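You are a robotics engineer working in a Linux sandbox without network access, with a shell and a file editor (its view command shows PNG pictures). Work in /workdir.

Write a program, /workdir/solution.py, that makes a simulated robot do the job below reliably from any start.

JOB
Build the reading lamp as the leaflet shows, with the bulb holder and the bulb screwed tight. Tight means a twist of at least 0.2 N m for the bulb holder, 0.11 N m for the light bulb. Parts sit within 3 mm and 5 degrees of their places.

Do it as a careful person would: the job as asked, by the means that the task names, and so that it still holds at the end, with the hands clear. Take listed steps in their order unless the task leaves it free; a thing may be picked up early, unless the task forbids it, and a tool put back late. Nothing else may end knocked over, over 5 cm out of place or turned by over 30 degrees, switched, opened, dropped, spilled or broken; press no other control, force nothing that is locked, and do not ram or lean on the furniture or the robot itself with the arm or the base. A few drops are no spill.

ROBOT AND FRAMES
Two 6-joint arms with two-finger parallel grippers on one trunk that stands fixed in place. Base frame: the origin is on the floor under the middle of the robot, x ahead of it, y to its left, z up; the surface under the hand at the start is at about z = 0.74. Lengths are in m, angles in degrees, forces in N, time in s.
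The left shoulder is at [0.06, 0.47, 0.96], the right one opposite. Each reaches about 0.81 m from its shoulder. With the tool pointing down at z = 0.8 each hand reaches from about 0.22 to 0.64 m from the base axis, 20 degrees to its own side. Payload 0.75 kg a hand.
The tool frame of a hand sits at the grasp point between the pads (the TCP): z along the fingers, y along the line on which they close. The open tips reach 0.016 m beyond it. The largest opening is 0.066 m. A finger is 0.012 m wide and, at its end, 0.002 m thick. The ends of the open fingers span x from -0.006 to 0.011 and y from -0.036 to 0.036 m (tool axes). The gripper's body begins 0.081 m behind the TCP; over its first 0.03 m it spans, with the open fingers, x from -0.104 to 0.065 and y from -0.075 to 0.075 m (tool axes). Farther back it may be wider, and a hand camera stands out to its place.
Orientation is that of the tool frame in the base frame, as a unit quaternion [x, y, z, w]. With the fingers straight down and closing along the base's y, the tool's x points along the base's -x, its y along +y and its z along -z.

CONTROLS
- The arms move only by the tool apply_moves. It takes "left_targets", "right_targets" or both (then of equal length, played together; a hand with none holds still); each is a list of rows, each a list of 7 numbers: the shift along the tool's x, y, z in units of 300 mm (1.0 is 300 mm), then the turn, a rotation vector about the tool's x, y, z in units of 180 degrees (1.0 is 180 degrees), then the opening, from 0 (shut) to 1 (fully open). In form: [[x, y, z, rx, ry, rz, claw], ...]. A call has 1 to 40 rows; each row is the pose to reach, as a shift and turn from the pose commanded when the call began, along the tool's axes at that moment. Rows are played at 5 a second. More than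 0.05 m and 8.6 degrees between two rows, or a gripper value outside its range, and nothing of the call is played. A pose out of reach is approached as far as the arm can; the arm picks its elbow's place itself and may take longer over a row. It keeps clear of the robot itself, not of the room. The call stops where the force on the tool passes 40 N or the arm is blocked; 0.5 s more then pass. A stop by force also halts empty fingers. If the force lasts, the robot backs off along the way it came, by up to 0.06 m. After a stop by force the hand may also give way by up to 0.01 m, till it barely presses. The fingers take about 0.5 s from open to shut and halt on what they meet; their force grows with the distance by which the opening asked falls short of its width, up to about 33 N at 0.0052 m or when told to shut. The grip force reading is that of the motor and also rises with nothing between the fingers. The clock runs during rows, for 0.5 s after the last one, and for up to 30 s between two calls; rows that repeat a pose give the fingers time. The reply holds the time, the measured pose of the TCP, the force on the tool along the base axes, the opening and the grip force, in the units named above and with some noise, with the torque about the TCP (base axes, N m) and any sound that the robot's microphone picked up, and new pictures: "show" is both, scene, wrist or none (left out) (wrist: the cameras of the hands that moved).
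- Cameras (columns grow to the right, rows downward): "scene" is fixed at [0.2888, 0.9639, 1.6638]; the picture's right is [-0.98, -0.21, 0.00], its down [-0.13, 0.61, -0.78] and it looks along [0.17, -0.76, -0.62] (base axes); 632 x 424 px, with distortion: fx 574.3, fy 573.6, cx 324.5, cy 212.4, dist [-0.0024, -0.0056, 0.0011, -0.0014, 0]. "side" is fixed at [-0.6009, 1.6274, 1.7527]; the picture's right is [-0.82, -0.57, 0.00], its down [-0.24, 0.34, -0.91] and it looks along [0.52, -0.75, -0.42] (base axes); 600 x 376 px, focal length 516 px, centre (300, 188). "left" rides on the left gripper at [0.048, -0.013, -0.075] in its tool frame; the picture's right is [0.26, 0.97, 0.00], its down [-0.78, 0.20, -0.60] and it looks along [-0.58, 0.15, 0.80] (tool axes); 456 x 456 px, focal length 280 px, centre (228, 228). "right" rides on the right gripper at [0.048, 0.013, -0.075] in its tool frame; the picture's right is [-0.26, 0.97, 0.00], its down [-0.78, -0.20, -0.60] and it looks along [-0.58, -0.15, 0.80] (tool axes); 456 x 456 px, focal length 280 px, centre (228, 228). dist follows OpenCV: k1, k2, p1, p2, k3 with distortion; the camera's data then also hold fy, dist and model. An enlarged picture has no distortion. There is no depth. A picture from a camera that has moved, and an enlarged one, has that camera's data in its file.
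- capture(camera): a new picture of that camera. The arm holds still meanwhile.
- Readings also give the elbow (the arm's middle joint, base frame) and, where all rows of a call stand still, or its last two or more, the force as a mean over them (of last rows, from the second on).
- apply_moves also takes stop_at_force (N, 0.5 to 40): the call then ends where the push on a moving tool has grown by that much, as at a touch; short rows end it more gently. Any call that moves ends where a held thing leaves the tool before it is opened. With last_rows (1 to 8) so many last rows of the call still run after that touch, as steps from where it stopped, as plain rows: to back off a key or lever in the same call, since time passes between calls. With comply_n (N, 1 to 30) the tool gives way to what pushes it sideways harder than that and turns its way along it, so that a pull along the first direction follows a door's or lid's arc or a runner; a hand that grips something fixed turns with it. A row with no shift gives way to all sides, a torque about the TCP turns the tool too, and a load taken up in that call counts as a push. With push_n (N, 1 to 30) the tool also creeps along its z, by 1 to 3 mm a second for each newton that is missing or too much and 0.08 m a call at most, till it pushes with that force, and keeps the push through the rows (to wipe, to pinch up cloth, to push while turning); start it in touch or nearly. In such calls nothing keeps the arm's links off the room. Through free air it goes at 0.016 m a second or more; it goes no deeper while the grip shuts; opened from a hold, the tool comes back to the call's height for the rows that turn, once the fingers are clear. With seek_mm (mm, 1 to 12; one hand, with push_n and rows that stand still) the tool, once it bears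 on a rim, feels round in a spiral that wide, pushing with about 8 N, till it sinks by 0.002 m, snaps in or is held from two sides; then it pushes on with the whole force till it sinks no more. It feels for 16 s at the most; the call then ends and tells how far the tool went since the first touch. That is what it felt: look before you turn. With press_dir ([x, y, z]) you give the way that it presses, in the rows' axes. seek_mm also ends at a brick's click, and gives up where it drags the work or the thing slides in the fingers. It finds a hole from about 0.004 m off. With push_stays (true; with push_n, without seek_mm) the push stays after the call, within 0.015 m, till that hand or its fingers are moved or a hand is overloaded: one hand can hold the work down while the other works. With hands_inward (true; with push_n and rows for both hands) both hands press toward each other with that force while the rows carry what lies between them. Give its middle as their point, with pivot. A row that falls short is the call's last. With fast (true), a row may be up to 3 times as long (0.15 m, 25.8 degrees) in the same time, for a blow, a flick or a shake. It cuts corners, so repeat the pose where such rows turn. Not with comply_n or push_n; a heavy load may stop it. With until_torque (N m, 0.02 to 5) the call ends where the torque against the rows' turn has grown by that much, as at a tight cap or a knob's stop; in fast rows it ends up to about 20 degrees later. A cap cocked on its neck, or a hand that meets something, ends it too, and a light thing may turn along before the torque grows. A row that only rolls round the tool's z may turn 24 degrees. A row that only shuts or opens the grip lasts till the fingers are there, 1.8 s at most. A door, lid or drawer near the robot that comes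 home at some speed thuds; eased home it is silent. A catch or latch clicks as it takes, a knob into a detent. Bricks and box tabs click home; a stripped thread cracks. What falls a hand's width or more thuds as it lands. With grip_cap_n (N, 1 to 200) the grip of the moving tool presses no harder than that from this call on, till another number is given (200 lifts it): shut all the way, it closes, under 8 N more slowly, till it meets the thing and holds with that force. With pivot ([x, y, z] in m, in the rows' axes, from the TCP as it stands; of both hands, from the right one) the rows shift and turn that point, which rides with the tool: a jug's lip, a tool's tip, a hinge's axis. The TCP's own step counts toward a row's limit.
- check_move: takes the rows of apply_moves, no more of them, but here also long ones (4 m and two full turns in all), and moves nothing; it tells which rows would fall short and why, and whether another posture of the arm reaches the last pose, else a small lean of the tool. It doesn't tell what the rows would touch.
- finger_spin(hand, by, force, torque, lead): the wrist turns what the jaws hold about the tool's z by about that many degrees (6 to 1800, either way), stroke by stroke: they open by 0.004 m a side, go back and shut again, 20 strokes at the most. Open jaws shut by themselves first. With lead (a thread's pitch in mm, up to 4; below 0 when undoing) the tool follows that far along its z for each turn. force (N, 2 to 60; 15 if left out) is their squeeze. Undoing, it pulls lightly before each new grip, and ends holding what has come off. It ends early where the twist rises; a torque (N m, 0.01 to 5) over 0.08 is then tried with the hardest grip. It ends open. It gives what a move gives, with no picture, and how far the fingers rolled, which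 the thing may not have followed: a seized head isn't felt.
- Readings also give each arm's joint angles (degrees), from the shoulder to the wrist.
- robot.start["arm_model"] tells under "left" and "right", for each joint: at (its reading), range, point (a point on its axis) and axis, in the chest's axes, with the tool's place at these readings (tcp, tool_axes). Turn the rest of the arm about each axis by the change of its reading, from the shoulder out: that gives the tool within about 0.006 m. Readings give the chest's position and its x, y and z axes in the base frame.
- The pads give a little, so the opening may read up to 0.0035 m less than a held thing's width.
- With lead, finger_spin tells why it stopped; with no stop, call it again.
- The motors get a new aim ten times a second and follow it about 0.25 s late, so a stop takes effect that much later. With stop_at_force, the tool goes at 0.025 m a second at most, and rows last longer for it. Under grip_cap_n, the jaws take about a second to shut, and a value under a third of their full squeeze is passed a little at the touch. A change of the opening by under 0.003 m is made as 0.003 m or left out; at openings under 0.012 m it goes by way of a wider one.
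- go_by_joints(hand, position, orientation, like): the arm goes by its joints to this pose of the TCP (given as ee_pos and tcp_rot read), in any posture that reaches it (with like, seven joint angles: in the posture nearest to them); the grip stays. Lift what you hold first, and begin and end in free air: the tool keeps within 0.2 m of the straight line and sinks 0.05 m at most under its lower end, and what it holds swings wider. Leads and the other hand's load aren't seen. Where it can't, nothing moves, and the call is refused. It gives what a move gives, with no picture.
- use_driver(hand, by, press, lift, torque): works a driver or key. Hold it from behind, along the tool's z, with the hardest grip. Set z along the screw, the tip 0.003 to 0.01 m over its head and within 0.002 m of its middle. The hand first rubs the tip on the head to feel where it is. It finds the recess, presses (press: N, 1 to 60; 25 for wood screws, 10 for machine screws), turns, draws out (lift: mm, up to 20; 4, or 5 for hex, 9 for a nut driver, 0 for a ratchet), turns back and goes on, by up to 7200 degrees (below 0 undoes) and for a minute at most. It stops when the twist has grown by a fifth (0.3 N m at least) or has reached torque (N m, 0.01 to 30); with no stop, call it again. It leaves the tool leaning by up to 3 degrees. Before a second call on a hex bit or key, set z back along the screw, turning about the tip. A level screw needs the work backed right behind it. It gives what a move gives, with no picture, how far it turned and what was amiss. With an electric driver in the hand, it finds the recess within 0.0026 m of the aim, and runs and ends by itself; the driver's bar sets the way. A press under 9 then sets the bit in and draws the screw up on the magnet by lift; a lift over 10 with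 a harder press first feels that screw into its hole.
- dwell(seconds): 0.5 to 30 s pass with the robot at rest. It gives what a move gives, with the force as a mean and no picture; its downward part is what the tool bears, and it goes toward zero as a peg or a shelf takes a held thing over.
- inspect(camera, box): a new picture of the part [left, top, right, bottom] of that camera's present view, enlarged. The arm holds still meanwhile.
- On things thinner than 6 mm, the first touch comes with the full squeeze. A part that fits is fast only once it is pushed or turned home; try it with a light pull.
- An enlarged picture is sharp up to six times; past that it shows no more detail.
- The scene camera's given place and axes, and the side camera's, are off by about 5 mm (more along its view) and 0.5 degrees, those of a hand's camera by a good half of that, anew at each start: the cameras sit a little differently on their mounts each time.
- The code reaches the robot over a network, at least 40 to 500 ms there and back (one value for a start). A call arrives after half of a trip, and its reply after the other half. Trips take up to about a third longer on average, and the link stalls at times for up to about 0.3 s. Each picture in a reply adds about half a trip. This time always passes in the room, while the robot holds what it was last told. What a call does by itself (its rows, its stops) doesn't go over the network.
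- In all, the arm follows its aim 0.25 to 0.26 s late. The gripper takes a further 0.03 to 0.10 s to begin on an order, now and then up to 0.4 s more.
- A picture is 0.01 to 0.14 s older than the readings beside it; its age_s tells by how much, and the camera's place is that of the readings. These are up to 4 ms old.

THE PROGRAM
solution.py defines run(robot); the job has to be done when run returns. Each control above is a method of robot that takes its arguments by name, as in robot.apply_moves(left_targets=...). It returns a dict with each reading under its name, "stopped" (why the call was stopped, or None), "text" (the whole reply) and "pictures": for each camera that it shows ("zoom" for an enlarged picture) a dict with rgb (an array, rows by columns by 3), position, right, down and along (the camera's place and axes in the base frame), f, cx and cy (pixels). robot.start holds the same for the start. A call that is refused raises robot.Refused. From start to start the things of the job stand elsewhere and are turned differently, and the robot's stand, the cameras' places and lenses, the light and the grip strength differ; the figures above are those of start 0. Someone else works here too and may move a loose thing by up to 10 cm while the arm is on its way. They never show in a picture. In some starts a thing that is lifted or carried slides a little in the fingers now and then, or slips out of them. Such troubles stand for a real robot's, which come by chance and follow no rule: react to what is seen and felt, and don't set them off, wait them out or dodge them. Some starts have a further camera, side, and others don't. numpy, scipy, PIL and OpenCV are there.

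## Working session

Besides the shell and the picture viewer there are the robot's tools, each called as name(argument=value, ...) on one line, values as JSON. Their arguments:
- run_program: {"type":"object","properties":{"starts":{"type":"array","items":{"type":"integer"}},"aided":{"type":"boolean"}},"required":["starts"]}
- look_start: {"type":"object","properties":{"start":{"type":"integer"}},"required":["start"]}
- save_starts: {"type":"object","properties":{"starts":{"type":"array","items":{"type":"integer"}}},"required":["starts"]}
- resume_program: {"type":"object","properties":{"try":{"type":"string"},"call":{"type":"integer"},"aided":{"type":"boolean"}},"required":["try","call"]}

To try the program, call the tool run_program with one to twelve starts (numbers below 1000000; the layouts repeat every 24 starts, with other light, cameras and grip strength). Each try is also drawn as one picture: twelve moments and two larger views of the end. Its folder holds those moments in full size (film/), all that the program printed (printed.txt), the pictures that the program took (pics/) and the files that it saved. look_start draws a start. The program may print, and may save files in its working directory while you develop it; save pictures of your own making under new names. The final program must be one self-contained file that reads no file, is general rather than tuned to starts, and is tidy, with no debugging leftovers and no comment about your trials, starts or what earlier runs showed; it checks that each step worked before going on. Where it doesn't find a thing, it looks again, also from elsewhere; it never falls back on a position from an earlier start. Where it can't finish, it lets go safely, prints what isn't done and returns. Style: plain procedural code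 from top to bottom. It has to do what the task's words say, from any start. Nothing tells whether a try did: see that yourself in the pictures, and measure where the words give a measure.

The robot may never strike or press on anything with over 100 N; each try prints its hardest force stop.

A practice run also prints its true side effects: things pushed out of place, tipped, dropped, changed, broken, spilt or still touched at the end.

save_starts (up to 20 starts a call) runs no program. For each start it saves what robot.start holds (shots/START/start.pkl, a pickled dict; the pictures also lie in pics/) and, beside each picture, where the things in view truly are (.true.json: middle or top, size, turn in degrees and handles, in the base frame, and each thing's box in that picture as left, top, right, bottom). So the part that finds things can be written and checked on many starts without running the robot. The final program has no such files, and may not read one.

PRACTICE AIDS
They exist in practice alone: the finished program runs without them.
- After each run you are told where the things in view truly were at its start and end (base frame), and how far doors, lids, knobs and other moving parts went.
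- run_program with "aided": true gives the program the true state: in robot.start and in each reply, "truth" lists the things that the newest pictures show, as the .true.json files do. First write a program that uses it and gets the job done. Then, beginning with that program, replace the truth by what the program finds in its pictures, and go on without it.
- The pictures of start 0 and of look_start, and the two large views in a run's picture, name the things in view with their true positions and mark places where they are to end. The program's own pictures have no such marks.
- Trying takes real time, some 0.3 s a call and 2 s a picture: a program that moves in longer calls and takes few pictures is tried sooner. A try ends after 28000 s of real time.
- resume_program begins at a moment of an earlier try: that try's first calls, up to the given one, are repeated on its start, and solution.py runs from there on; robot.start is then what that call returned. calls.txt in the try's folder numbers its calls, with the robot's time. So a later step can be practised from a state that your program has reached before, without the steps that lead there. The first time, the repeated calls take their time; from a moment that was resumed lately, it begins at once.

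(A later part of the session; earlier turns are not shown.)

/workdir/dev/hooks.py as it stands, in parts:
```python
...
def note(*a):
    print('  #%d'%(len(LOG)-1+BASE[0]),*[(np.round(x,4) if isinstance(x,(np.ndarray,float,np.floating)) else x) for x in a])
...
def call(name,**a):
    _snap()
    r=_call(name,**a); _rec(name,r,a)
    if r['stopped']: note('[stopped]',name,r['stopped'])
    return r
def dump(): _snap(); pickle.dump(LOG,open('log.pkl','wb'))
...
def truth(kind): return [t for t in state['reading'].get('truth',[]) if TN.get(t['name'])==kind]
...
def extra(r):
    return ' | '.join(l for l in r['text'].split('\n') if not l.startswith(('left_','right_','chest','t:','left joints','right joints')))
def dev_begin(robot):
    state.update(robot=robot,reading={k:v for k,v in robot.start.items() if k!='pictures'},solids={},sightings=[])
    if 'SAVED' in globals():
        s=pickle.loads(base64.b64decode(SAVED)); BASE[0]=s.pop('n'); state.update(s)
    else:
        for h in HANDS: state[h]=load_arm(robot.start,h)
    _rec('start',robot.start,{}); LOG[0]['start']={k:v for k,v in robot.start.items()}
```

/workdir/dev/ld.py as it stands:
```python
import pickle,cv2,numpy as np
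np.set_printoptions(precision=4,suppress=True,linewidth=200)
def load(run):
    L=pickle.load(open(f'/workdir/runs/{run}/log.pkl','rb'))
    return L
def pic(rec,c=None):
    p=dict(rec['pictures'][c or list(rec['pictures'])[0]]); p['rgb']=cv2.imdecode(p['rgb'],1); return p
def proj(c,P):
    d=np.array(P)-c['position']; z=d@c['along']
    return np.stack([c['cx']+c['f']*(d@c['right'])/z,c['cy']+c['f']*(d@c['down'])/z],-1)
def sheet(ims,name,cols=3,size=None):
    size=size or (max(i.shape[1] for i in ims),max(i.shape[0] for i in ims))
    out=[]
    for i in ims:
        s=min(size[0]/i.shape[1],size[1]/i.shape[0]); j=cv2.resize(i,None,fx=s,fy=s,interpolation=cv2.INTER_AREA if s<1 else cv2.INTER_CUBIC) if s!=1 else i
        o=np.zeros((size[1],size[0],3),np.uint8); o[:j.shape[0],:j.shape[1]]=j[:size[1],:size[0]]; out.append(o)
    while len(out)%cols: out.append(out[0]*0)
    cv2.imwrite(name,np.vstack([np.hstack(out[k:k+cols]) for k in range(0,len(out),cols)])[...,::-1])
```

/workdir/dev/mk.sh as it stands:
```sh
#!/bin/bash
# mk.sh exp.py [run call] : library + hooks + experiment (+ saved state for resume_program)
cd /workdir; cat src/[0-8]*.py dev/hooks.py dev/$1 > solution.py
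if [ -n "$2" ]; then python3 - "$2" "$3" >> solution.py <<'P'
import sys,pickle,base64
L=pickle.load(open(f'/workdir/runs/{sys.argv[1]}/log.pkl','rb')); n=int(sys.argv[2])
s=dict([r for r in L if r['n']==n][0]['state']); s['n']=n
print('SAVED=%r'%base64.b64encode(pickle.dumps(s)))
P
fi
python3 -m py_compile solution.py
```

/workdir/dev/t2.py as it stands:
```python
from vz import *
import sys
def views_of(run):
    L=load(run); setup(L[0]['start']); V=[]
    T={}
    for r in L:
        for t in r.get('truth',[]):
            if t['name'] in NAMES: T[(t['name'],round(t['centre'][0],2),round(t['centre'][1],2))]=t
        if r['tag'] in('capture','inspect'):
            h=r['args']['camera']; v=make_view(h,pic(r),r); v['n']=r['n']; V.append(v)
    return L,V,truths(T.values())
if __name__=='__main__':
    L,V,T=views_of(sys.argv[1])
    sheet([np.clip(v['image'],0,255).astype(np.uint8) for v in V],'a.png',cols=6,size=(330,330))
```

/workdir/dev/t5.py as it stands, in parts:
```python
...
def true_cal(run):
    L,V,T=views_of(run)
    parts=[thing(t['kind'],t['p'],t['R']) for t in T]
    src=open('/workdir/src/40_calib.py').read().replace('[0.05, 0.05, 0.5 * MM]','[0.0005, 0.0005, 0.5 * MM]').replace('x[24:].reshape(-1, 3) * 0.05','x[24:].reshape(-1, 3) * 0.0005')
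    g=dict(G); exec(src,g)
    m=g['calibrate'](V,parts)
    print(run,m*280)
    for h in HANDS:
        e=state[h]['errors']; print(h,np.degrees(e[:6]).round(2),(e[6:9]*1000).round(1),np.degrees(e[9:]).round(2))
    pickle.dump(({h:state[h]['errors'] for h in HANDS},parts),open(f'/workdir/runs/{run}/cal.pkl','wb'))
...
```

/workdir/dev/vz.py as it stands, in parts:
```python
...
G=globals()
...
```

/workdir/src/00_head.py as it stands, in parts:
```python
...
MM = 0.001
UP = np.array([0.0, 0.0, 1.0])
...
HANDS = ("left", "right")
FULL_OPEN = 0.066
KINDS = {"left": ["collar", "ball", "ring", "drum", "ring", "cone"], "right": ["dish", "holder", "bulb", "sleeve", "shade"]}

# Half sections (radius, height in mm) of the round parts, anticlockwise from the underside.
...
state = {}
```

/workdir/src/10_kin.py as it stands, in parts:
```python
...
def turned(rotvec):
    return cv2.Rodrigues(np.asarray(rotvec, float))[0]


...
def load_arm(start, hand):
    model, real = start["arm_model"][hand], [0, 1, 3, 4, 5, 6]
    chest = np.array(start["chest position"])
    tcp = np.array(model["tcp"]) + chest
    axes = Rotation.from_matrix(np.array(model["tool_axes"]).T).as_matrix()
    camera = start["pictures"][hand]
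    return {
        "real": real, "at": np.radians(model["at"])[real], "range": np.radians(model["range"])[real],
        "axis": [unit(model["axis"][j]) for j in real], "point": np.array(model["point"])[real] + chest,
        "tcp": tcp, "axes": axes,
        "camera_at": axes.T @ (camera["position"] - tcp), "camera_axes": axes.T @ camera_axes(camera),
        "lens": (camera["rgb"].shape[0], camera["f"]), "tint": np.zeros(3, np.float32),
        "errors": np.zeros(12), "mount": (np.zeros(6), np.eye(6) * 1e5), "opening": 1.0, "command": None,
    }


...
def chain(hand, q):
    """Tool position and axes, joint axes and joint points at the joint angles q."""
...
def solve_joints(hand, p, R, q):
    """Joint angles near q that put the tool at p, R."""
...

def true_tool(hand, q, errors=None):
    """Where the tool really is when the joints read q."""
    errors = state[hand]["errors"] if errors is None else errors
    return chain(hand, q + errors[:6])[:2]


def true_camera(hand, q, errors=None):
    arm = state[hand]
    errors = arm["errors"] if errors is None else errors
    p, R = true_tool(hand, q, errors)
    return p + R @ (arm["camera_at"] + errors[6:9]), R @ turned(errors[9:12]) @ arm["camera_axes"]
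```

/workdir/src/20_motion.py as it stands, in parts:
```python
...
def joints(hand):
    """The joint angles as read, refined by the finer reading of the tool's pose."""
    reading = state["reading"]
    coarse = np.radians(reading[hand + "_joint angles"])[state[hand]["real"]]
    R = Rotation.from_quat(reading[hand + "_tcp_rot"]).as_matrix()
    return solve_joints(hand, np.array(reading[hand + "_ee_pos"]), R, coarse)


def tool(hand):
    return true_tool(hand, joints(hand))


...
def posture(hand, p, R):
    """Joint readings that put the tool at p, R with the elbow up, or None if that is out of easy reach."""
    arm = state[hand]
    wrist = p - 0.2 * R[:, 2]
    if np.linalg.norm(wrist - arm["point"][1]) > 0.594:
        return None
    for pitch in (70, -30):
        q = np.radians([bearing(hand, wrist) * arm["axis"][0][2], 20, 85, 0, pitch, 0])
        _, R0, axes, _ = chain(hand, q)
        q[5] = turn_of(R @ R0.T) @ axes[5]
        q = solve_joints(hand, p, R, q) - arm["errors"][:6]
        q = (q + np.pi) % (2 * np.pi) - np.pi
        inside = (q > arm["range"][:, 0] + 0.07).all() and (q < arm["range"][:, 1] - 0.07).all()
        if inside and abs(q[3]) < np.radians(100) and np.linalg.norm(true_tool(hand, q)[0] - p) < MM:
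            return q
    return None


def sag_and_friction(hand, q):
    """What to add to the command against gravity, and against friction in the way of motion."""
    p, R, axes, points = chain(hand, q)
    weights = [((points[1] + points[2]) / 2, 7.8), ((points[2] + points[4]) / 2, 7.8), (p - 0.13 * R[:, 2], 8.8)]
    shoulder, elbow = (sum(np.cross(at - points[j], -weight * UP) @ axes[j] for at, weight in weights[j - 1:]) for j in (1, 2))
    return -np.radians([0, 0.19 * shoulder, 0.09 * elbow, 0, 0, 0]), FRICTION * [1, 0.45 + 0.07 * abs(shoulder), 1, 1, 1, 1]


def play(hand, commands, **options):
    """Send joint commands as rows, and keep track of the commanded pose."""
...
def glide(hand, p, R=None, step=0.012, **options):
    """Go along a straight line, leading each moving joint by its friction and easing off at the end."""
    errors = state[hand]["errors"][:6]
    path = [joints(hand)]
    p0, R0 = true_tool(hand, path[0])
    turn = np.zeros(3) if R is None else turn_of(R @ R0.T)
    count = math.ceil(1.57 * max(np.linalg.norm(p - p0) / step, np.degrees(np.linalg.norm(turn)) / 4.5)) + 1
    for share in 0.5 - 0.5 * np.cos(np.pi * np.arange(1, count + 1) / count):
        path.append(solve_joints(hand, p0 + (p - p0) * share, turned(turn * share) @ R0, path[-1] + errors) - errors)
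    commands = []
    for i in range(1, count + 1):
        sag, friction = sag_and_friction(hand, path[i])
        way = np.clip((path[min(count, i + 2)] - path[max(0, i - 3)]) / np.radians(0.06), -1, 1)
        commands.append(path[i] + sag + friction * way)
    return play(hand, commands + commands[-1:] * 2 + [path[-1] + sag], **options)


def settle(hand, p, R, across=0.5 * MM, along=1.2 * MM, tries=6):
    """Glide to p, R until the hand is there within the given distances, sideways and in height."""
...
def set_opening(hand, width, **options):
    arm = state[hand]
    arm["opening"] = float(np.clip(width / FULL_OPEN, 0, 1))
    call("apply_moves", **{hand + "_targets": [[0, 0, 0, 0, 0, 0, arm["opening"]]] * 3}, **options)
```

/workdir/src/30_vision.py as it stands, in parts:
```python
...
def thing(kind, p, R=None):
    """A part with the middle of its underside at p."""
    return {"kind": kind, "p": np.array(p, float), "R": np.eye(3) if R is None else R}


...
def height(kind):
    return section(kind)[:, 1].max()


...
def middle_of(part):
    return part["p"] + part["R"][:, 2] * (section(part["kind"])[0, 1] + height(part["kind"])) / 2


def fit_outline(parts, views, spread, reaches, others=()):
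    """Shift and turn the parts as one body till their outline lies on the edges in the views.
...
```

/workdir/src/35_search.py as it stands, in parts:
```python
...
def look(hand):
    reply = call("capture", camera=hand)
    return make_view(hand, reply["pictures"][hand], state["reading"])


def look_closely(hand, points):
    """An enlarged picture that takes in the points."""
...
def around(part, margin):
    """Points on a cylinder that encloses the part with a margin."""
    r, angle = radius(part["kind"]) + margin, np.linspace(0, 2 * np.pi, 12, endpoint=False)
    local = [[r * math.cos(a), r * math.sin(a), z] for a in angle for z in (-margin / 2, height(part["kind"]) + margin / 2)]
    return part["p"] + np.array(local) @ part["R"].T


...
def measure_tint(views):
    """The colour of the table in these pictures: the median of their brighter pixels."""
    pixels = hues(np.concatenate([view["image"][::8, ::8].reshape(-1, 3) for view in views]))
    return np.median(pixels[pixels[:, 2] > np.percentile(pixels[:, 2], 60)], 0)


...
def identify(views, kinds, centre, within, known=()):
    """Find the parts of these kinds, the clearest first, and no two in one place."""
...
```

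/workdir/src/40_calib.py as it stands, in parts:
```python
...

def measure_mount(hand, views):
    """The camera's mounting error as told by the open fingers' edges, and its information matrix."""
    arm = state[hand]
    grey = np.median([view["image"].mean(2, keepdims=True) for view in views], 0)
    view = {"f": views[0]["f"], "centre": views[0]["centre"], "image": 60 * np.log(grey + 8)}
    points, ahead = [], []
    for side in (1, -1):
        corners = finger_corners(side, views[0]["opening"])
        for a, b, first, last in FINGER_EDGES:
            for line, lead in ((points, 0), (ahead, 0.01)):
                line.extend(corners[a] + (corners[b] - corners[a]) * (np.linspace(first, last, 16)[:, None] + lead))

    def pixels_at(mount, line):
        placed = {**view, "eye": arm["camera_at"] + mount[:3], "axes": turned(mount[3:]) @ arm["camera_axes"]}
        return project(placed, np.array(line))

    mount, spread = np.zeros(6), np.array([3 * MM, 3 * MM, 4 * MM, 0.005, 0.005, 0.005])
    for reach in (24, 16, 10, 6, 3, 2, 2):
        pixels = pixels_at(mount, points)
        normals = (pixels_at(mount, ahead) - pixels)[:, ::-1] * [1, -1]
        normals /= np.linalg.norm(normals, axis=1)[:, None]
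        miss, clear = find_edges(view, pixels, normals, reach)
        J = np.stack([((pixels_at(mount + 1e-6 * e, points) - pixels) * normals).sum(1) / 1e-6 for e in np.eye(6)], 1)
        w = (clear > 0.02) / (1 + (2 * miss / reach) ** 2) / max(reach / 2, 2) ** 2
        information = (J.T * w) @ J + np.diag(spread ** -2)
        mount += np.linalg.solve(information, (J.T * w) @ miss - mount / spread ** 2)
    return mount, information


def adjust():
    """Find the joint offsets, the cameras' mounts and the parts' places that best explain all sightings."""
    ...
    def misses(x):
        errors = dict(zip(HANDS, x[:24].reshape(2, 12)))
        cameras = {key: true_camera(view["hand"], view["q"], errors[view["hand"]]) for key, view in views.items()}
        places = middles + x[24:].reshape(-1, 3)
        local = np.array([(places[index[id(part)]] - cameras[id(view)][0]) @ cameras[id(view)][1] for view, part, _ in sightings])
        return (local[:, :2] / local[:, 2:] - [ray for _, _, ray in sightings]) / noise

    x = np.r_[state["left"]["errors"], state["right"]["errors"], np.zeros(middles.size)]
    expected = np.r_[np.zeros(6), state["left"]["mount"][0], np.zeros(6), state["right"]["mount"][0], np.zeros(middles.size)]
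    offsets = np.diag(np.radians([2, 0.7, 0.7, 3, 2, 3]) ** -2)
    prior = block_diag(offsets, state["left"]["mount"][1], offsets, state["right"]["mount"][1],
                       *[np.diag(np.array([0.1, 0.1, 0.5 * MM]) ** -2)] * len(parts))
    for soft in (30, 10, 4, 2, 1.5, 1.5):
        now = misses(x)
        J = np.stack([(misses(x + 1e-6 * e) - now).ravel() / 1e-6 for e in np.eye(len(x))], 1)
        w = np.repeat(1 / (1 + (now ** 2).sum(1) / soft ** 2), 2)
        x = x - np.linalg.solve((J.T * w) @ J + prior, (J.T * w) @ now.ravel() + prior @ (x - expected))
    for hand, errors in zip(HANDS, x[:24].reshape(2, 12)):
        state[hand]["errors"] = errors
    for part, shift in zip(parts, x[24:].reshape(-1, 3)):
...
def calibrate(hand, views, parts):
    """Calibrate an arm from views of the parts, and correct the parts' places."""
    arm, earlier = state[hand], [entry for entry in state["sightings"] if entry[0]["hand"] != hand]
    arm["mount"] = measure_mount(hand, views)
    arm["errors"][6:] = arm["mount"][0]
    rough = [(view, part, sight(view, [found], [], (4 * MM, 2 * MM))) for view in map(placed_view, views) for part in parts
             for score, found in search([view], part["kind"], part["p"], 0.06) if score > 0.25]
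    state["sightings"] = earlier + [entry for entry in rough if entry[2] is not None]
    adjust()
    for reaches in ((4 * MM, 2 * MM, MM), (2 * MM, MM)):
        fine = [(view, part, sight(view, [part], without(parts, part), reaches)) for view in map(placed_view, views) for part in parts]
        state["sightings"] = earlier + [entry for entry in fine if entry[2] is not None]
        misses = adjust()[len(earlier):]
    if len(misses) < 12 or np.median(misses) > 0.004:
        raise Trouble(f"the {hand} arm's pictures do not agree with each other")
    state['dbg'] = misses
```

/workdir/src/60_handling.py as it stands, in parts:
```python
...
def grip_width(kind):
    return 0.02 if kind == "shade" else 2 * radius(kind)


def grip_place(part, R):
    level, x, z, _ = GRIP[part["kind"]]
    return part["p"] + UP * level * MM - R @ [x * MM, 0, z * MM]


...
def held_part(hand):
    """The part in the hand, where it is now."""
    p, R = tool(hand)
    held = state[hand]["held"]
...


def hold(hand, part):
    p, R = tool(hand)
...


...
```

View /workdir/dev/a.png

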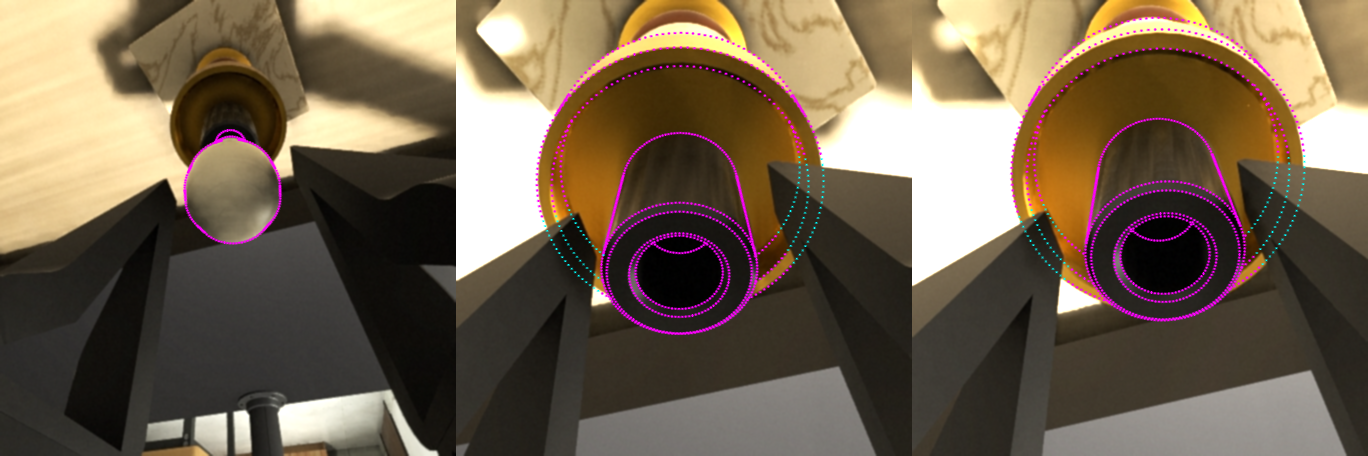

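```bash
cd /workdir/dev; cat > e20.py <<'E'
STIFFNESS = np.degrees([2.5, 3.3, 3.7, 0.5, 0.7, 0.25])
def press_down(hand, force):
    q = joints(hand)
    p, _, axes, points = chain(hand, q)
    play(hand, [q + sag_and_friction(hand, q)[0] + np.cross(axes, p - points) @ (-UP * force) / STIFFNESS] * 2)
def roll(hand, degrees):
    arm = state[hand]
    count = math.ceil(abs(degrees) / 20)
    rows = [[0, 0, 0, 0, 0, degrees / 180 * min(i, count) / count, arm["opening"]] for i in range(1, count + 2)]
    r=call("apply_moves", **{hand + "_targets": rows})
    if 'sound' in r['text'] or 'crack' in r['text']: note(extra(r))
    arm["command"] = arm["command"][0], arm["command"][1] @ turned(UP * math.radians(degrees))
    return state["reading"][hand + "_moment"][2]
def tt():
    call('capture',camera='scene')
    note('   ',[(k,t['centre'],t['yaw']) for k in('bulb','holder','rod') for t in truth(k)])
def regrip(hand):
    part = held_part(hand)
    press_down(hand, 0)
    set_opening(hand, grip_width(part["kind"]) + 0.016)
    back = -115 - math.degrees(joints(hand)[5])
    roll(hand, back / 2); roll(hand, back / 2)
    view = look_closely(hand, around(part, 0.012))
    (found,), share = fit_outline([thing(part["kind"], part["p"])], [view], [3 * MM, 3 * MM, 1.5 * MM, 0.01, 0.01, 1e-5], np.array([6, 4, 3, 2, 1.2, 0.8, 0.5]) * MM)
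    R = tool(hand)[1]
    R = turned(np.cross(R[:, 2], -UP)) @ R
    note('regrip',share,found['p'],found['p']-part['p'],np.degrees(found['R'][:2,2]))
    found=thing(found['kind'],middle_of(found)-UP*height(found['kind'])/2)
    settle(hand, grip_place(found, R), R)
    set_opening(hand, 0)
    hold(hand, found)
def run(robot):
    dev_begin(robot); h='right'
    try:
        for k in range(5):
            regrip(h); press_down(h,8); T=[0]; p0=tool(h)[0]; hi=0
            while joints(h)[5]<np.radians(110) and hi<14:
                s=5 if T[-1]>.11 else 20
                T.append(roll(h,s)); hi+=s==5
                if hi and hi%4==0: tt()
                if s==5: note(round(np.degrees(joints(h)[5])),T[-1],state['reading'][h+'_wrist_force'])
            note(T,tool(h)[0]-p0); tt()
            if hi>=14: break
    except Trouble as e: print('TROUBLE',e)
    finally: dump()
E
./mk.sh e20.py 023_start1 610
```

```text
(no output)
```

resume_program(try="023_start1", call=610, aided=true)

```text
start 1: the program ran to its end; ended at 1206 s after 54 calls; force stops 0; side effects: lamp bulb is still touched; picture: runs/024_start1/film.png
truly, at the start (base frame, m): lamp foot middle [0.549, -0.116, 0.823], turned -97.0 degrees; brass collar middle [0.548, 0.183, 0.752], turned -7.0 degrees; cherry ball middle [0.658, 0.261, 0.764], turned -7.0 degrees; brass ring middle [0.449, 0.195, 0.751], turned -7.0 degrees; marble drum middle [0.647, 0.171, 0.758], turned -7.0 degrees; brass ring middle [0.559, 0.273, 0.751], turned -7.0 degrees; cherry cone middle [0.46, 0.285, 0.76], turned -7.0 degrees; brass dish middle [0.458, -0.332, 0.753], turned 2.0 degrees; opal sleeve middle [0.538, -0.328, 0.794], turned 2.0 degrees; lamp shade middle [0.653, -0.374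, 0.775], turned 2.0 degrees; bulb holder middle [0.537, -0.429, 0.763], turned 2.0 degrees; light bulb middle [0.472, -0.431, 0.779], turned 2.0 degrees; grey shade tray middle [0.575, -0.377, 0.752], turned -88.0 degrees
truly, at the end (base frame, m): lamp foot middle [0.311, -0.112, 0.824], turned -104.0 degrees; brass collar middle [0.311, -0.111, 0.777], turned -81.0 degrees; cherry ball middle [0.311, -0.111, 0.801], turned -91.0 degrees; brass ring middle [0.311, -0.111, 0.824], turned -76.0 degrees; marble drum middle [0.311, -0.111, 0.841], turned -91.0 degrees; cherry cone middle [0.31, -0.111, 0.877], turned -94.0 degrees; brass dish middle [0.31, -0.112, 0.898], turned -7.0 degrees; opal sleeve middle [0.538, -0.328, 0.794], turned 2.0 degrees; lamp shade middle [0.653, -0.374, 0.775], turned 2.0 degrees; bulb holder middle [0.31, -0.112, 0.912], turned -8.0 degrees; light bulb middle [0.309, -0.111, 0.945], turned 9.0 degrees; divider middle [0.385, 0.543, 0.784], turned -90.0 degrees; brass finial middle [0.275, 0.53, 0.754], turned 0.0 degrees; divider middle [0.385, 0.591, 0.784], turned -90.0 degrees; brass finial middle [0.275, 0.58, 0.754], turned 0.0 degrees; spindle middle [0.495, 0.54, 0.796], turned 0.0 degrees
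  #615 regrip 0.8825 [ 0.3023 -0.1012  0.9212] [ 0.0026 -0.0053 -0.0015] [-0.3175 -0.5062]
  #633 [0, 0.03, 0.05, 0.03, 0.03, 0.03, 0.11, 0.02, 0.06, 0.06, 0.05, 0.08, 0.06] [ 0.0017 -0.0017 -0.0023]
  #634     [('bulb', [0.305, -0.101, 0.945], 88.0), ('holder', [0.305, -0.101, 0.912], 14.0), ('rod', [0.306, -0.101, 0.824], -93.0)]
  #639 regrip 0.8464 [ 0.3052 -0.1052  0.9191] [ 0.0013 -0.0035  0.0003] [-0.276  -0.5098]
  #647 -72 0.16 [4.0, 7.1, 8.9]
  #648 -67 0.23 [5.0, 7.1, 9.7]
  #649 -62 0.18 [2.3, -0.3, 3.8]
  #651     [('bulb', [0.308, -0.104, 0.945], 30.0), ('holder', [0.308, -0.104, 0.912], 9.0), ('rod', [0.309, -0.104, 0.824], -97.0)]
  #651 -57 0.16 [-0.1, -1.4, 2.9]
  #652 -52 0.23 [0.4, -1.4, 2.3]
  #653 -47 0.22 [1.8, -1.5, 2.3]
  #654 -42 0.31 [4.9, 2.8, 6.0]
  #656     [('bulb', [0.31, -0.108, 0.945], 19.0), ('holder', [0.31, -0.108, 0.912], 3.0), ('rod', [0.31, -0.108, 0.824], -100.0)]
  #656 -37 0.35 [7.3, 4.1, 6.8]
  #657 -32 0.36 [5.6, 1.5, 5.3]
  #658 -27 0.38 [7.6, 4.2, 5.7]
  #659 -22 0.39 [5.9, 1.2, 4.3]
  #661     [('bulb', [0.311, -0.112, 0.945], 12.0), ('holder', [0.311, -0.112, 0.912], -5.0), ('rod', [0.312, -0.112, 0.824], -104.0)]
  #661 -17 0.4 [6.9, 2.4, 6.1]
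  #662 -12 0.41 [6.3, 0.9, 5.4]
  #663 -7 0.4 [6.8, 1.9, 5.1]
  #663 [0, 0.07, 0.14, 0.16, 0.23, 0.18, 0.16, 0.23, 0.22, 0.31, 0.35, 0.36, 0.38, 0.39, 0.4, 0.41, 0.4] [ 0.0057 -0.0037 -0.0016]
  #664     [('bulb', [0.309, -0.111, 0.945], 9.0), ('holder', [0.31, -0.112, 0.912], -7.0), ('rod', [0.311, -0.112, 0.824], -104.0)]
```

```bash
cd /workdir/dev
python3 - <<'E'
s=open('e20.py').read()
open('e21.py','w').write(s[:s.index('def run')]+'''def run(robot):
    dev_begin(robot); h='right'
    try:
        part=held_part(h); part=thing('bulb',part['p'])
        press_down(h,0); set_opening(h,.056)
        for a in [-60,-150,-110,-70,-30,10,50,90,130,160,90,10,-70,-150]:
            d=a-np.degrees(joints(h)[5]); roll(h,d); call('dwell',seconds=.5)
            v=look(h)
            (part,),share=fit_outline([thing('bulb',part['p'])],[v],[3*MM,3*MM,1.5*MM,1e-4,1e-4,1e-5],np.array([7,5,3,2,1.2,.8,.5])*MM)
            note(a,share,part['p'],'tool',tool(h)[0],np.degrees(joints(h)).round(2),[t['centre'] for t in truth('bulb')])
    except Trouble as e: print('TROUBLE',e)
    finally: dump()
''')
E
./mk.sh e21.py 024_start1 664
```

```text
(no output)
```

resume_program(try="024_start1", call=664, aided=true)

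```text
start 1: the program ran to its end; ended at 1259 s after 44 calls; force stops 0; side effects: none; picture: runs/025_start1/film.png
truly, at the start (base frame, m): lamp foot middle [0.549, -0.116, 0.823], turned -97.0 degrees; brass collar middle [0.548, 0.183, 0.752], turned -7.0 degrees; cherry ball middle [0.658, 0.261, 0.764], turned -7.0 degrees; brass ring middle [0.449, 0.195, 0.751], turned -7.0 degrees; marble drum middle [0.647, 0.171, 0.758], turned -7.0 degrees; brass ring middle [0.559, 0.273, 0.751], turned -7.0 degrees; cherry cone middle [0.46, 0.285, 0.76], turned -7.0 degrees; brass dish middle [0.458, -0.332, 0.753], turned 2.0 degrees; opal sleeve middle [0.538, -0.328, 0.794], turned 2.0 degrees; lamp shade middle [0.653, -0.374, 0.775], turned 2.0 degrees; bulb holder middle [0.537, -0.429, 0.763], turned 2.0 degrees; light bulb middle [0.472, -0.431, 0.779], turned 2.0 degrees; grey shade tray middle [0.575, -0.377, 0.752], turned -88.0 degrees
truly, at the end (base frame, m): lamp foot middle [0.312, -0.112, 0.823], turned -104.0 degrees; brass collar middle [0.312, -0.112, 0.776], turned -81.0 degrees; cherry ball middle [0.312, -0.112, 0.8], turned -91.0 degrees; marble drum middle [0.312, -0.112, 0.84], turned -91.0 degrees; cherry cone middle [0.312, -0.112, 0.877], turned -94.0 degrees; brass dish middle [0.313, -0.113, 0.898], turned -7.0 degrees; opal sleeve middle [0.538, -0.328, 0.794], turned 2.0 degrees; lamp shade middle [0.653, -0.374, 0.775], turned 2.0 degrees; bulb holder middle [0.312, -0.112, 0.912], turned -8.0 degrees; light bulb middle [0.312, -0.112, 0.945], turned 9.0 degrees; divider middle [0.385, 0.543, 0.784], turned -90.0 degrees; brass finial middle [0.275, 0.53, 0.754], turned 0.0 degrees; divider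 middle [0.385, 0.591, 0.784], turned -90.0 degrees; brass finial middle [0.275, 0.58, 0.754], turned 0.0 degrees; spindle middle [0.495, 0.54, 0.796], turned 0.0 degrees; divider middle [0.385, 0.639, 0.784], turned -90.0 degrees
  #669 -60 0.9023 [ 0.3096 -0.1162  0.9183] tool [ 0.3108 -0.1091  0.9674] [ 55.19  17.39  84.74   0.32  77.55 -59.58] [[0.312, -0.112, 0.945]]
  #672 -150 0.7514 [ 0.3118 -0.1165  0.919 ] tool [ 0.3098 -0.1089  0.9673] [  55.25   17.33   84.87    0.49   77.46 -150.08] [[0.312, -0.112, 0.945]]
  #675 -110 0.7757 [ 0.3107 -0.117   0.9188] tool [ 0.31   -0.1089  0.968 ] [  55.2    17.3    84.77    0.54   77.56 -110.49] [[0.312, -0.112, 0.945]]
  #678 -70 0.9208 [ 0.3094 -0.1163  0.918 ] tool [ 0.3102 -0.1086  0.9682] [ 55.22  17.33  84.68   0.48  77.61 -70.26] [[0.312, -0.112, 0.945]]
  #681 -30 0.8877 [ 0.3094 -0.1154  0.9181] tool [ 0.3101 -0.1086  0.9683] [ 55.24  17.27  84.75   0.47  77.55 -29.64] [[0.312, -0.112, 0.945]]
  #684 10 0.8021 [ 0.3096 -0.1146  0.9182] tool [ 0.3102 -0.1088  0.9684] [55.27 17.22 84.81  0.37 77.51 10.11] [[0.312, -0.112, 0.945]]
  #687 50 0.7861 [ 0.3103 -0.1138  0.9182] tool [ 0.3105 -0.1086  0.9687] [55.25 17.29 84.64  0.39 77.64 50.08] [[0.312, -0.112, 0.945]]
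  #690 90 0.8414 [ 0.3114 -0.114   0.918 ] tool [ 0.3102 -0.1086  0.9689] [55.28 17.3  84.59  0.41 77.74 89.84] [[0.312, -0.112, 0.945]]
  #693 130 0.74 [ 0.3121 -0.1148  0.9184] tool [ 0.3102 -0.1087  0.969 ] [ 55.19  17.2   84.72   0.6   77.56 129.9 ] [[0.312, -0.112, 0.945]]
  #696 160 0.7493 [ 0.3121 -0.1154  0.9184] tool [ 0.3102 -0.1085  0.9689] [ 55.19  17.28  84.63   0.61  77.62 159.97] [[0.312, -0.112, 0.945]]
  #699 90 0.8634 [ 0.3116 -0.114   0.9178] tool [ 0.3103 -0.1087  0.9688] [55.2  17.25 84.69  0.55 77.61 90.57] [[0.312, -0.112, 0.945]]
  #702 10 0.8054 [ 0.3096 -0.1143  0.9183] tool [ 0.3099 -0.1087  0.969 ] [55.16 17.22 84.69  0.7  77.7   9.94] [[0.312, -0.112, 0.945]]
  #705 -70 0.9132 [ 0.3096 -0.1164  0.9179] tool [ 0.3102 -0.1087  0.9691] [ 55.21  17.2   84.7    0.49  77.6  -70.18] [[0.312, -0.112, 0.945]]
  #708 -150 0.7941 [ 0.3118 -0.1167  0.9188] tool [ 0.3102 -0.1089  0.9693] [  55.24   17.23   84.62    0.4    77.72 -149.6 ] [[0.312, -0.112, 0.945]]
```

```bash
cd /workdir/dev
cat t4.py; cd ..; python3 - <<'E'
import re
p='src/10_kin.py'; s=open(p).read()
s=s.replace('''"errors": np.zeros(12), "mount"''','''"errors": np.zeros(ERRORS), "mount"''')
s=s[:s.index('def true_tool')]+'''def true_tool(hand, q, errors=None):
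    """Where the tool really is when the joints read q."""
    errors = state[hand]["errors"] if errors is None else errors
    p, R = chain(hand, q + errors[:6])[:2]
    return p + R @ errors[12:15], R @ turned([*errors[15:17], 0])


def true_joints(hand, p, R, q):
    """The joint readings near q at which the tool really is at p, R."""
    errors = state[hand]["errors"]
    R = R @ turned([*errors[15:17], 0]).T
    return solve_joints(hand, p - R @ errors[12:15], R, q + errors[:6]) - errors[:6]


'''+s[s.index('def true_camera'):]
open(p,'w').write(s)
p='src/00_head.py'; s=open(p).read()
s=s.replace('''FULL_OPEN = 0.066
''','''FULL_OPEN = 0.066
ERRORS = 17  # of an arm: joint offsets (6), the camera's shift and turn (6), the gripper's shift and tilt (5)
''')
open(p,'w').write(s)
p='src/20_motion.py'; s=open(p).read()
s=s.replace('''        q = solve_joints(hand, p, R, q) - arm["errors"][:6]
        q = (q + np.pi) % (2 * np.pi) - np.pi
''','''        q = (true_joints(hand, p, R, q) + np.pi) % (2 * np.pi) - np.pi
''')
s=s.replace('''    errors = state[hand]["errors"][:6]
    path = [joints''','''    path = [joints''')
s=s.replace('''solve_joints(hand, p0 + (p - p0) * share, turned(turn * share) @ R0, path[-1] + errors) - errors)''','''true_joints(hand, p0 + (p - p0) * share, turned(turn * share) @ R0, path[-1]))''')
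open(p,'w').write(s)
p='src/40_calib.py'; s=open(p).read()
s=s.replace('x[:24].reshape(2, 12)','x[:2 * ERRORS].reshape(2, -1)').replace('x[24:]','x[2 * ERRORS:]')
s=s.replace('''    expected = np.r_[np.zeros(6), state["left"]["mount"][0], np.zeros(6), state["right"]["mount"][0], np.zeros(middles.size)]
    offsets = np.diag(np.radians([2, 0.7, 0.7, 3, 2, 3]) ** -2)
    prior = block_diag(offsets, state["left"]["mount"][1], offsets, state["right"]["mount"][1],
''','''    expected = np.concatenate([np.r_[np.zeros(6), state[hand]["mount"][0], np.zeros(5)] for hand in HANDS] + [np.zeros(middles.size)])
    offsets = np.diag(np.radians(OFFSETS) ** -2)
    gripper = np.diag(np.array(GRIPPER) ** -2)
    prior = block_diag(*[block_diag(offsets, state[hand]["mount"][1], gripper) for hand in HANDS],
''')
s=s.replace('''def measure_mount''','''OFFSETS = [2, 0.7, 0.7, 3, 2, 3]
GRIPPER = [2 * MM, 2 * MM, 2 * MM, 0.01, 0.01]


def measure_mount''')
s=s.replace('arm["errors"][6:] = ','arm["errors"][6:12] = ')
open(p,'w').write(s)
E
grep -n "errors" src/*.py | grep -v "^src/10"
```

```text
from t2 import *
import time
def calib_run(run,verbose=True):
    L,V,T=views_of(run); state['sightings']=[]; allp=[]
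    def err(p):
        t=min([t for t in T if t['kind']==p['kind']],key=lambda t:np.linalg.norm(t['p']-p['p'])); return ((p['p']-t['p'])[:2]*1000).round().astype(int).tolist()
    for h in HANDS:
        t0=time.time(); vs=[v for v in V if v['hand']==h]; state[h]['tint']=measure_tint(vs[:1]); 
        parts=identify(vs[:1],KINDS[h],np.array([.5,.25 if h=='left' else -.35]),.3)
        print(run,h,'first',[(p['kind'],round(p['score'],2),err(p)) for p in parts],round(time.time()-t0))
        state[h]['tint']=measure_tint(vs)
        for v in vs: v['fields']={}
        calibrate(h,vs,parts); M=state['dbg']*280; e=state[h]['errors']
        print('    then',[(p['kind'],round(p['score'],2),err(p)) for p in parts],round(time.time()-t0))
        print('    n',len(M),np.percentile(M,[50,90]).round(2),np.degrees(e[:6]).round(2),(e[6:9]*1000).round(1),np.degrees(e[9:]).round(2))
        fv=vs[-1:] if h=='left' else vs[-2:]
        for f in ([fv] if h=='left' else [fv[:1],fv[1:],fv]):
            t0=time.time(); sc,rod=search_foot(f,np.array([.55,-.07,TABLE]),.12); ty=[t for t in T if t['kind']=='slab'][0]
            print('    foot',round(sc,2),err(rod),round(np.degrees(turn_of(rod['R'])[2])),round(np.degrees(turn_of(ty['R'])[2])%90),round(time.time()-t0))
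        allp+=parts
    return L,V,T,allp
if __name__=='__main__':
    for run in sys.argv[1:]:
        L,V,T,parts=calib_run(run)
        pickle.dump(({h:state[h]['errors'] for h in HANDS},parts),open(f'/workdir/runs/{run}/cal2.pkl','wb'))
src/40_calib.py:47:        errors = dict(zip(HANDS, x[:2 * ERRORS].reshape(2, -1)))
src/40_calib.py:48:        cameras = {key: true_camera(view["hand"], view["q"], errors[view["hand"]]) for key, view in views.items()}
src/40_calib.py:53:    x = np.r_[state["left"]["errors"], state["right"]["errors"], np.zeros(middles.size)]
src/40_calib.py:64:    for hand, errors in zip(HANDS, x[:2 * ERRORS].reshape(2, -1)):
src/40_calib.py:65:        state[hand]["errors"] = errors
src/40_calib.py:87:    arm["errors"][6:12] = arm["mount"][0]
src/70_build.py:46:    before = {hand: state[hand]["errors"].copy() for hand in HANDS}
src/70_build.py:48:    note("link", misses[-4:] * 280, [np.degrees(state[hand]["errors"][:6] - before[hand][:6]).round(2) for hand in HANDS])
```

```bash
cd /workdir/dev; cat > t19.py <<'E'
from t2 import *
import vz
for run in sys.argv[1:]:
    L,V,T=views_of(run)
    for h in HANDS:
        state['sightings']=[]
        vs=[v for v in V if v['hand']==h]; state[h]['tint']=measure_tint(vs)
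        parts=identify(vs[:1],KINDS[h],np.array([.5,.25 if h=='left' else -.35]),.3)
        def err(p):
            t=min([t for t in T if t['kind']==p['kind']],key=lambda t:np.linalg.norm(t['p']-p['p'])); return (p['p']-t['p'])[:2]*1000
        for g in ([1e-6]*5,[.002,.002,1e-6,1e-6,1e-6],[.002,.002,.002,.01,.01]):
            vz.G['GRIPPER'][:]=g
            if g[0]<1e-5: calibrate(h,vs,parts); M=state['dbg']*280
            else: M=adjust()*280
            e=state[h]['errors']
            print(run,h[0],len(M),np.percentile(M,[50,90]).round(2),np.degrees(e[:6]).round(2),(e[6:9]*1000).round(1),np.degrees(e[9:12]).round(2),'d',((e[6:9]-state[h]['mount'][0][:3])*1000).round(1),'g',(e[12:15]*1000).round(1),np.degrees(e[15:]).round(2),'xy',np.mean([err(p) for p in parts],0).round(1))
E
(python3 t19.py 012_start0 012_start1 012_start2 > o1.txt &  python3 t19.py 012_start3 012_start5 012_start8 > o2.txt; wait); cat o1.txt o2.txt
```

```text
012_start0 l 40 [0.21 0.47] [-0.01  0.5  -0.68  1.69 -1.21  1.17] [ 2.7 -1.1 -4.1] [ 0.15 -0.03 -0.07] d [ 0.1  0.2 -0. ] g [-0. -0. -0.] [ 0. -0.] xy [ 4.3 -5.5]
012_start0 l 40 [0.16 0.44] [-0.    0.44 -0.62  1.67 -1.25  1.24] [ 2.5 -1.3 -4.2] [-0.01  0.09 -0.11] d [-0.1 -0.1 -0. ] g [-0.4 -0.7  0. ] [-0.  0.] xy [ 4.4 -5.5]
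012_start0 l 40 [0.16 0.44] [-0.    0.43 -0.61  1.67 -1.26  1.23] [ 2.6 -1.3 -4.1] [ 0.01  0.03 -0.1 ] d [-0. -0. -0.] g [-0.5 -0.7  0. ] [-0.03  0.07] xy [ 4.4 -5.5]
012_start0 r 49 [0.32 0.59] [ 0.   -0.32  0.15  0.33  1.91  2.87] [1.9 3.1 1.2] [ 0.4  -0.01  0.19] d [-0.1  0.7  0.4] g [-0. -0.  0.] [ 0. -0.] xy [-5.9 -0.7]
012_start0 r 49 [0.21 0.44] [-0.   -0.24  0.09  0.34  1.95  2.85] [2.  2.6 0.9] [ 0.07 -0.01  0.1 ] d [-0.   0.2  0.2] g [-0.2 -1.3  0. ] [ 0. -0.] xy [-6.1 -0.7]
012_start0 r 49 [0.24 0.42] [ 0.   -0.25  0.1   0.34  1.94  2.89] [2.  2.4 0.8] [-0.02  0.02  0.06] d [0. 0. 0.] g [-0.2 -1.3  0.5] [ 0.12 -0.07] xy [-6.  -0.6]
012_start1 l 39 [0.21 0.36] [ 0.    0.05 -0.07 -0.14  0.39 -0.28] [-2.4  2.2  6.1] [0.09 0.23 0.25] d [-0.2  0.3 -0.2] g [ 0. -0.  0.] [0. 0.] xy [-1.6  0.3]
012_start1 l 39 [0.19 0.34] [-0.    0.02 -0.05 -0.14  0.37 -0.17] [-2.3  2.1  6.2] [0.01 0.13 0.24] d [-0.1  0.3 -0.1] g [ 0.5 -0.4  0. ] [0. 0.] xy [-1.5  0.2]
012_start1 l 39 [0.2  0.35] [ 0.   -0.01 -0.02 -0.14  0.35 -0.17] [-2.2  1.8  6.3] [-0.1   0.03  0.19] d [-0.  0. -0.] g [ 0.3 -0.3  0.4] [0.14 0.12] xy [-1.4  0.1]
012_start1 r 48 [0.34 0.72] [ 0.   -0.43  0.28 -1.58  0.25 -1.14] [-2.2  0.4  0.4] [0.42 0.18 0.53] d [-0.2  0.9 -0.2] g [ 0. -0. -0.] [0. 0.] xy [-1.1 -6.1]
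012_start1 r 48 [0.22 0.6 ] [-0.   -0.35  0.17 -1.56  0.27 -1.21] [-2.  -0.2  0.6] [ 0.07 -0.07  0.42] d [0.1 0.4 0.1] g [ 1.1 -1.4 -0. ] [ 0. -0.] xy [-0.7 -6. ]
012_start1 r 48 [0.22 0.6 ] [-0.   -0.34  0.16 -1.56  0.27 -1.14] [-2.  -0.5  0.5] [-0.1  -0.02  0.35] d [0. 0. 0.] g [ 1.1 -1.3 -0.1] [ 0.2  -0.04] xy [-0.7 -5.9]
012_start2 l 40 [0.31 0.71] [-0.    0.02  0.06  0.19  0.02 -2.43] [ 2.1 -0.5 -4. ] [-0.01 -0.42  0.02] d [0.5 0.  0.3] g [-0.  0. -0.] [-0. -0.] xy [ 0.1 -0.8]
012_start2 l 40 [0.26 0.51] [ 0.   -0.03  0.13  0.18 -0.01 -2.33] [ 1.7 -0.5 -4.3] [ 0.04 -0.07  0.03] d [0.1 0.1 0. ] g [-1.4  0.1 -0. ] [ 0. -0.] xy [-0.1 -0.8]
012_start2 l 40 [0.26 0.48] [ 0.    0.01  0.1   0.18  0.01 -2.31] [ 1.7 -0.5 -4.3] [ 0.01 -0.01  0.02] d [ 0.  0. -0.] g [-1.1  0.1 -0.9] [ 0.05 -0.08] xy [-0.2 -0.7]
012_start2 r 43 [0.35 0.82] [ 0.   -0.1  -0.05 -0.12  0.44 -0.04] [ 0.6 -3.4  3.2] [-0.14 -0.59  0.07] d [ 0.6 -0.3  0.5] g [-0.  0. -0.] [-0. -0.] xy [ 1.3 -0.2]
012_start2 r 43 [0.32 0.54] [ 0.   -0.22  0.07 -0.12  0.42  0.02] [ 0.4 -3.2  2.7] [-0.02 -0.28  0.12] d [ 0.4 -0.  -0. ] g [-1.4  0.5 -0. ] [ 0. -0.] xy [ 0.9 -0.3]
012_start2 r 43 [0.22 0.51] [-0.    0.   -0.12 -0.12  0.53 -0.03] [-0.  -3.1  2.7] [-0.   -0.02  0.13] d [ 0. -0. -0.] g [-1.4  0.5 -1.8] [-0.04 -0.16] xy [ 0.7 -0.3]
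012_start3 l 41 [0.2  0.44] [-0.01 -0.02  0.2   0.36 -0.17 -2.86] [-2.9 -1.2  0.9] [ 0.1  -0.01 -0.15] d [-0.  -0.1 -0. ] g [-0.  0. -0.] [-0.  0.] xy [-2.1 -0.8]
012_start3 l 41 [0.18 0.38] [-0.   -0.05  0.24  0.36 -0.19 -2.91] [-3.  -1.1  0.7] [ 0.2   0.13 -0.12] d [-0.2  0.1 -0.2] g [-0.5  0.4 -0. ] [0. 0.] xy [-2.1 -0.9]
012_start3 l 41 [0.18 0.38] [ 0.   -0.06  0.25  0.36 -0.19 -2.91] [-2.9 -1.1  0.9] [ 0.18  0.02 -0.13] d [-0.   0.  -0.1] g [-0.3  0.4 -0.9] [0.03 0.13] xy [-2.2 -0.8]
012_start3 r 49 [0.22 0.47] [ 0.   -0.19  0.12  1.    0.12  7.29] [-0.1  1.5 -4.1] [-0.29  0.27 -0.22] d [-0.  -0.5 -0.9] g [ 0.  0. -0.] [-0.  0.] xy [-1.9  3.7]
012_start3 r 49 [0.2  0.34] [ 0.   -0.14  0.05  1.    0.13  7.24] [ 0.   1.7 -3.6] [-0.15  0.05 -0.17] d [ 0.  -0.3 -0.4] g [ 1.   0.5 -0. ] [-0.  0.] xy [-1.5  3.7]
012_start3 r 49 [0.17 0.33] [ 0.   -0.09  0.01  1.    0.15  7.17] [-0.   2.  -3.3] [ 0.01  0.03 -0.1 ] d [-0.  -0.  -0.1] g [ 1.   0.4 -1.2] [-0.2   0.11] xy [-1.7  3.7]
012_start5 l 41 [0.24 0.49] [-0.   -0.15  0.1   0.63 -1.51  1.93] [ 3.2 -4.4 -4.8] [0.   0.   0.25] d [ 0.   0.1 -0. ] g [-0.  0. -0.] [ 0. -0.] xy [ 4.9 -2.1]
012_start5 l 41 [0.23 0.45] [-0.   -0.15  0.1   0.62 -1.51  1.92] [ 3.1 -4.4 -4.9] [0.02 0.06 0.25] d [-0.   0.1 -0.1] g [-0.3  0.1 -0. ] [0. 0.] xy [ 4.8 -2.1]
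012_start5 l 41 [0.24 0.45] [-0.   -0.15  0.1   0.62 -1.51  1.93] [ 3.1 -4.5 -4.8] [-0.03  0.04  0.23] d [-0.  0. -0.] g [-0.2  0.1 -0.3] [0.07 0.02] xy [ 4.8 -2.1]
012_start5 r 47 [0.28 0.62] [-0.01 -0.41  0.3   4.65  1.12  0.73] [-2.5 -2.9  3.4] [-0.25 -0.17 -0.19] d [ 0.3 -0.6 -0.3] g [ 0.  0. -0.] [-0. -0.] xy [-7.1 16.2]
012_start5 r 47 [0.2 0.5] [-0.   -0.39  0.26  4.65  1.12  0.7 ] [-2.5 -2.5  3.7] [ 0.05 -0.3  -0.1 ] d [ 0.4 -0.1  0. ] g [ 0.6  1.2 -0. ] [-0. -0.] xy [-6.9 16.3]
012_start5 r 47 [0.19 0.48] [-0.   -0.3   0.19  4.66  1.17  0.65] [-2.8 -2.3  3.7] [ 0.11 -0.08 -0.07] d [ 0.1 -0.   0. ] g [ 0.7  1.1 -0.8] [-0.08 -0.18] xy [-7.  16.2]
012_start8 l 40 [0.26 0.5 ] [-0.02 -0.04 -0.22  4.18 -0.21  2.56] [1.2 0.4 0.6] [ 0.19 -0.22 -0.11] d [0.3 0.2 0.1] g [ 0. -0.  0.] [ 0. -0.] xy [ -4.2 -14. ]
012_start8 l 40 [0.23 0.36] [-0.   -0.08 -0.2   4.18 -0.23  2.53] [1.2 0.1 0.7] [ 0.01 -0.28 -0.16] d [ 0.3 -0.1  0.2] g [ 0.3 -0.7 -0. ] [-0. -0.] xy [ -4.1 -14.3]
012_start8 l 40 [0.21 0.36] [-0.   -0.03 -0.24  4.19 -0.2   2.59] [1.  0.2 0.5] [ 0.04 -0.08 -0.15] d [ 0.1 -0.   0. ] g [ 0.7 -0.8 -1. ] [-0.02 -0.24] xy [ -4.3 -14.3]
012_start8 r 48 [0.29 0.64] [-0.   -0.35  0.19  2.36  3.03  0.82] [ 5.3  4.7 -7. ] [0.28 0.03 0.13] d [-0.2  0.5  0.5] g [-0. -0.  0.] [ 0. -0.] xy [-10.6   6.2]
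012_start8 r 48 [0.19 0.62] [-0.   -0.24  0.13  2.37  3.09  0.8 ] [ 5.3  4.3 -7.3] [0.01 0.09 0.07] d [-0.1  0.1  0.1] g [-0.5 -1.1  0. ] [0. 0.] xy [-11.    6.3]
012_start8 r 48 [0.16 0.63] [-0.   -0.29  0.16  2.36  3.06  0.83] [ 5.5  4.2 -7.5] [-0.04  0.04  0.05] d [-0.  0.  0.] g [-0.5 -1.1  0.7] [0.07 0.01] xy [-10.9   6.3]
```

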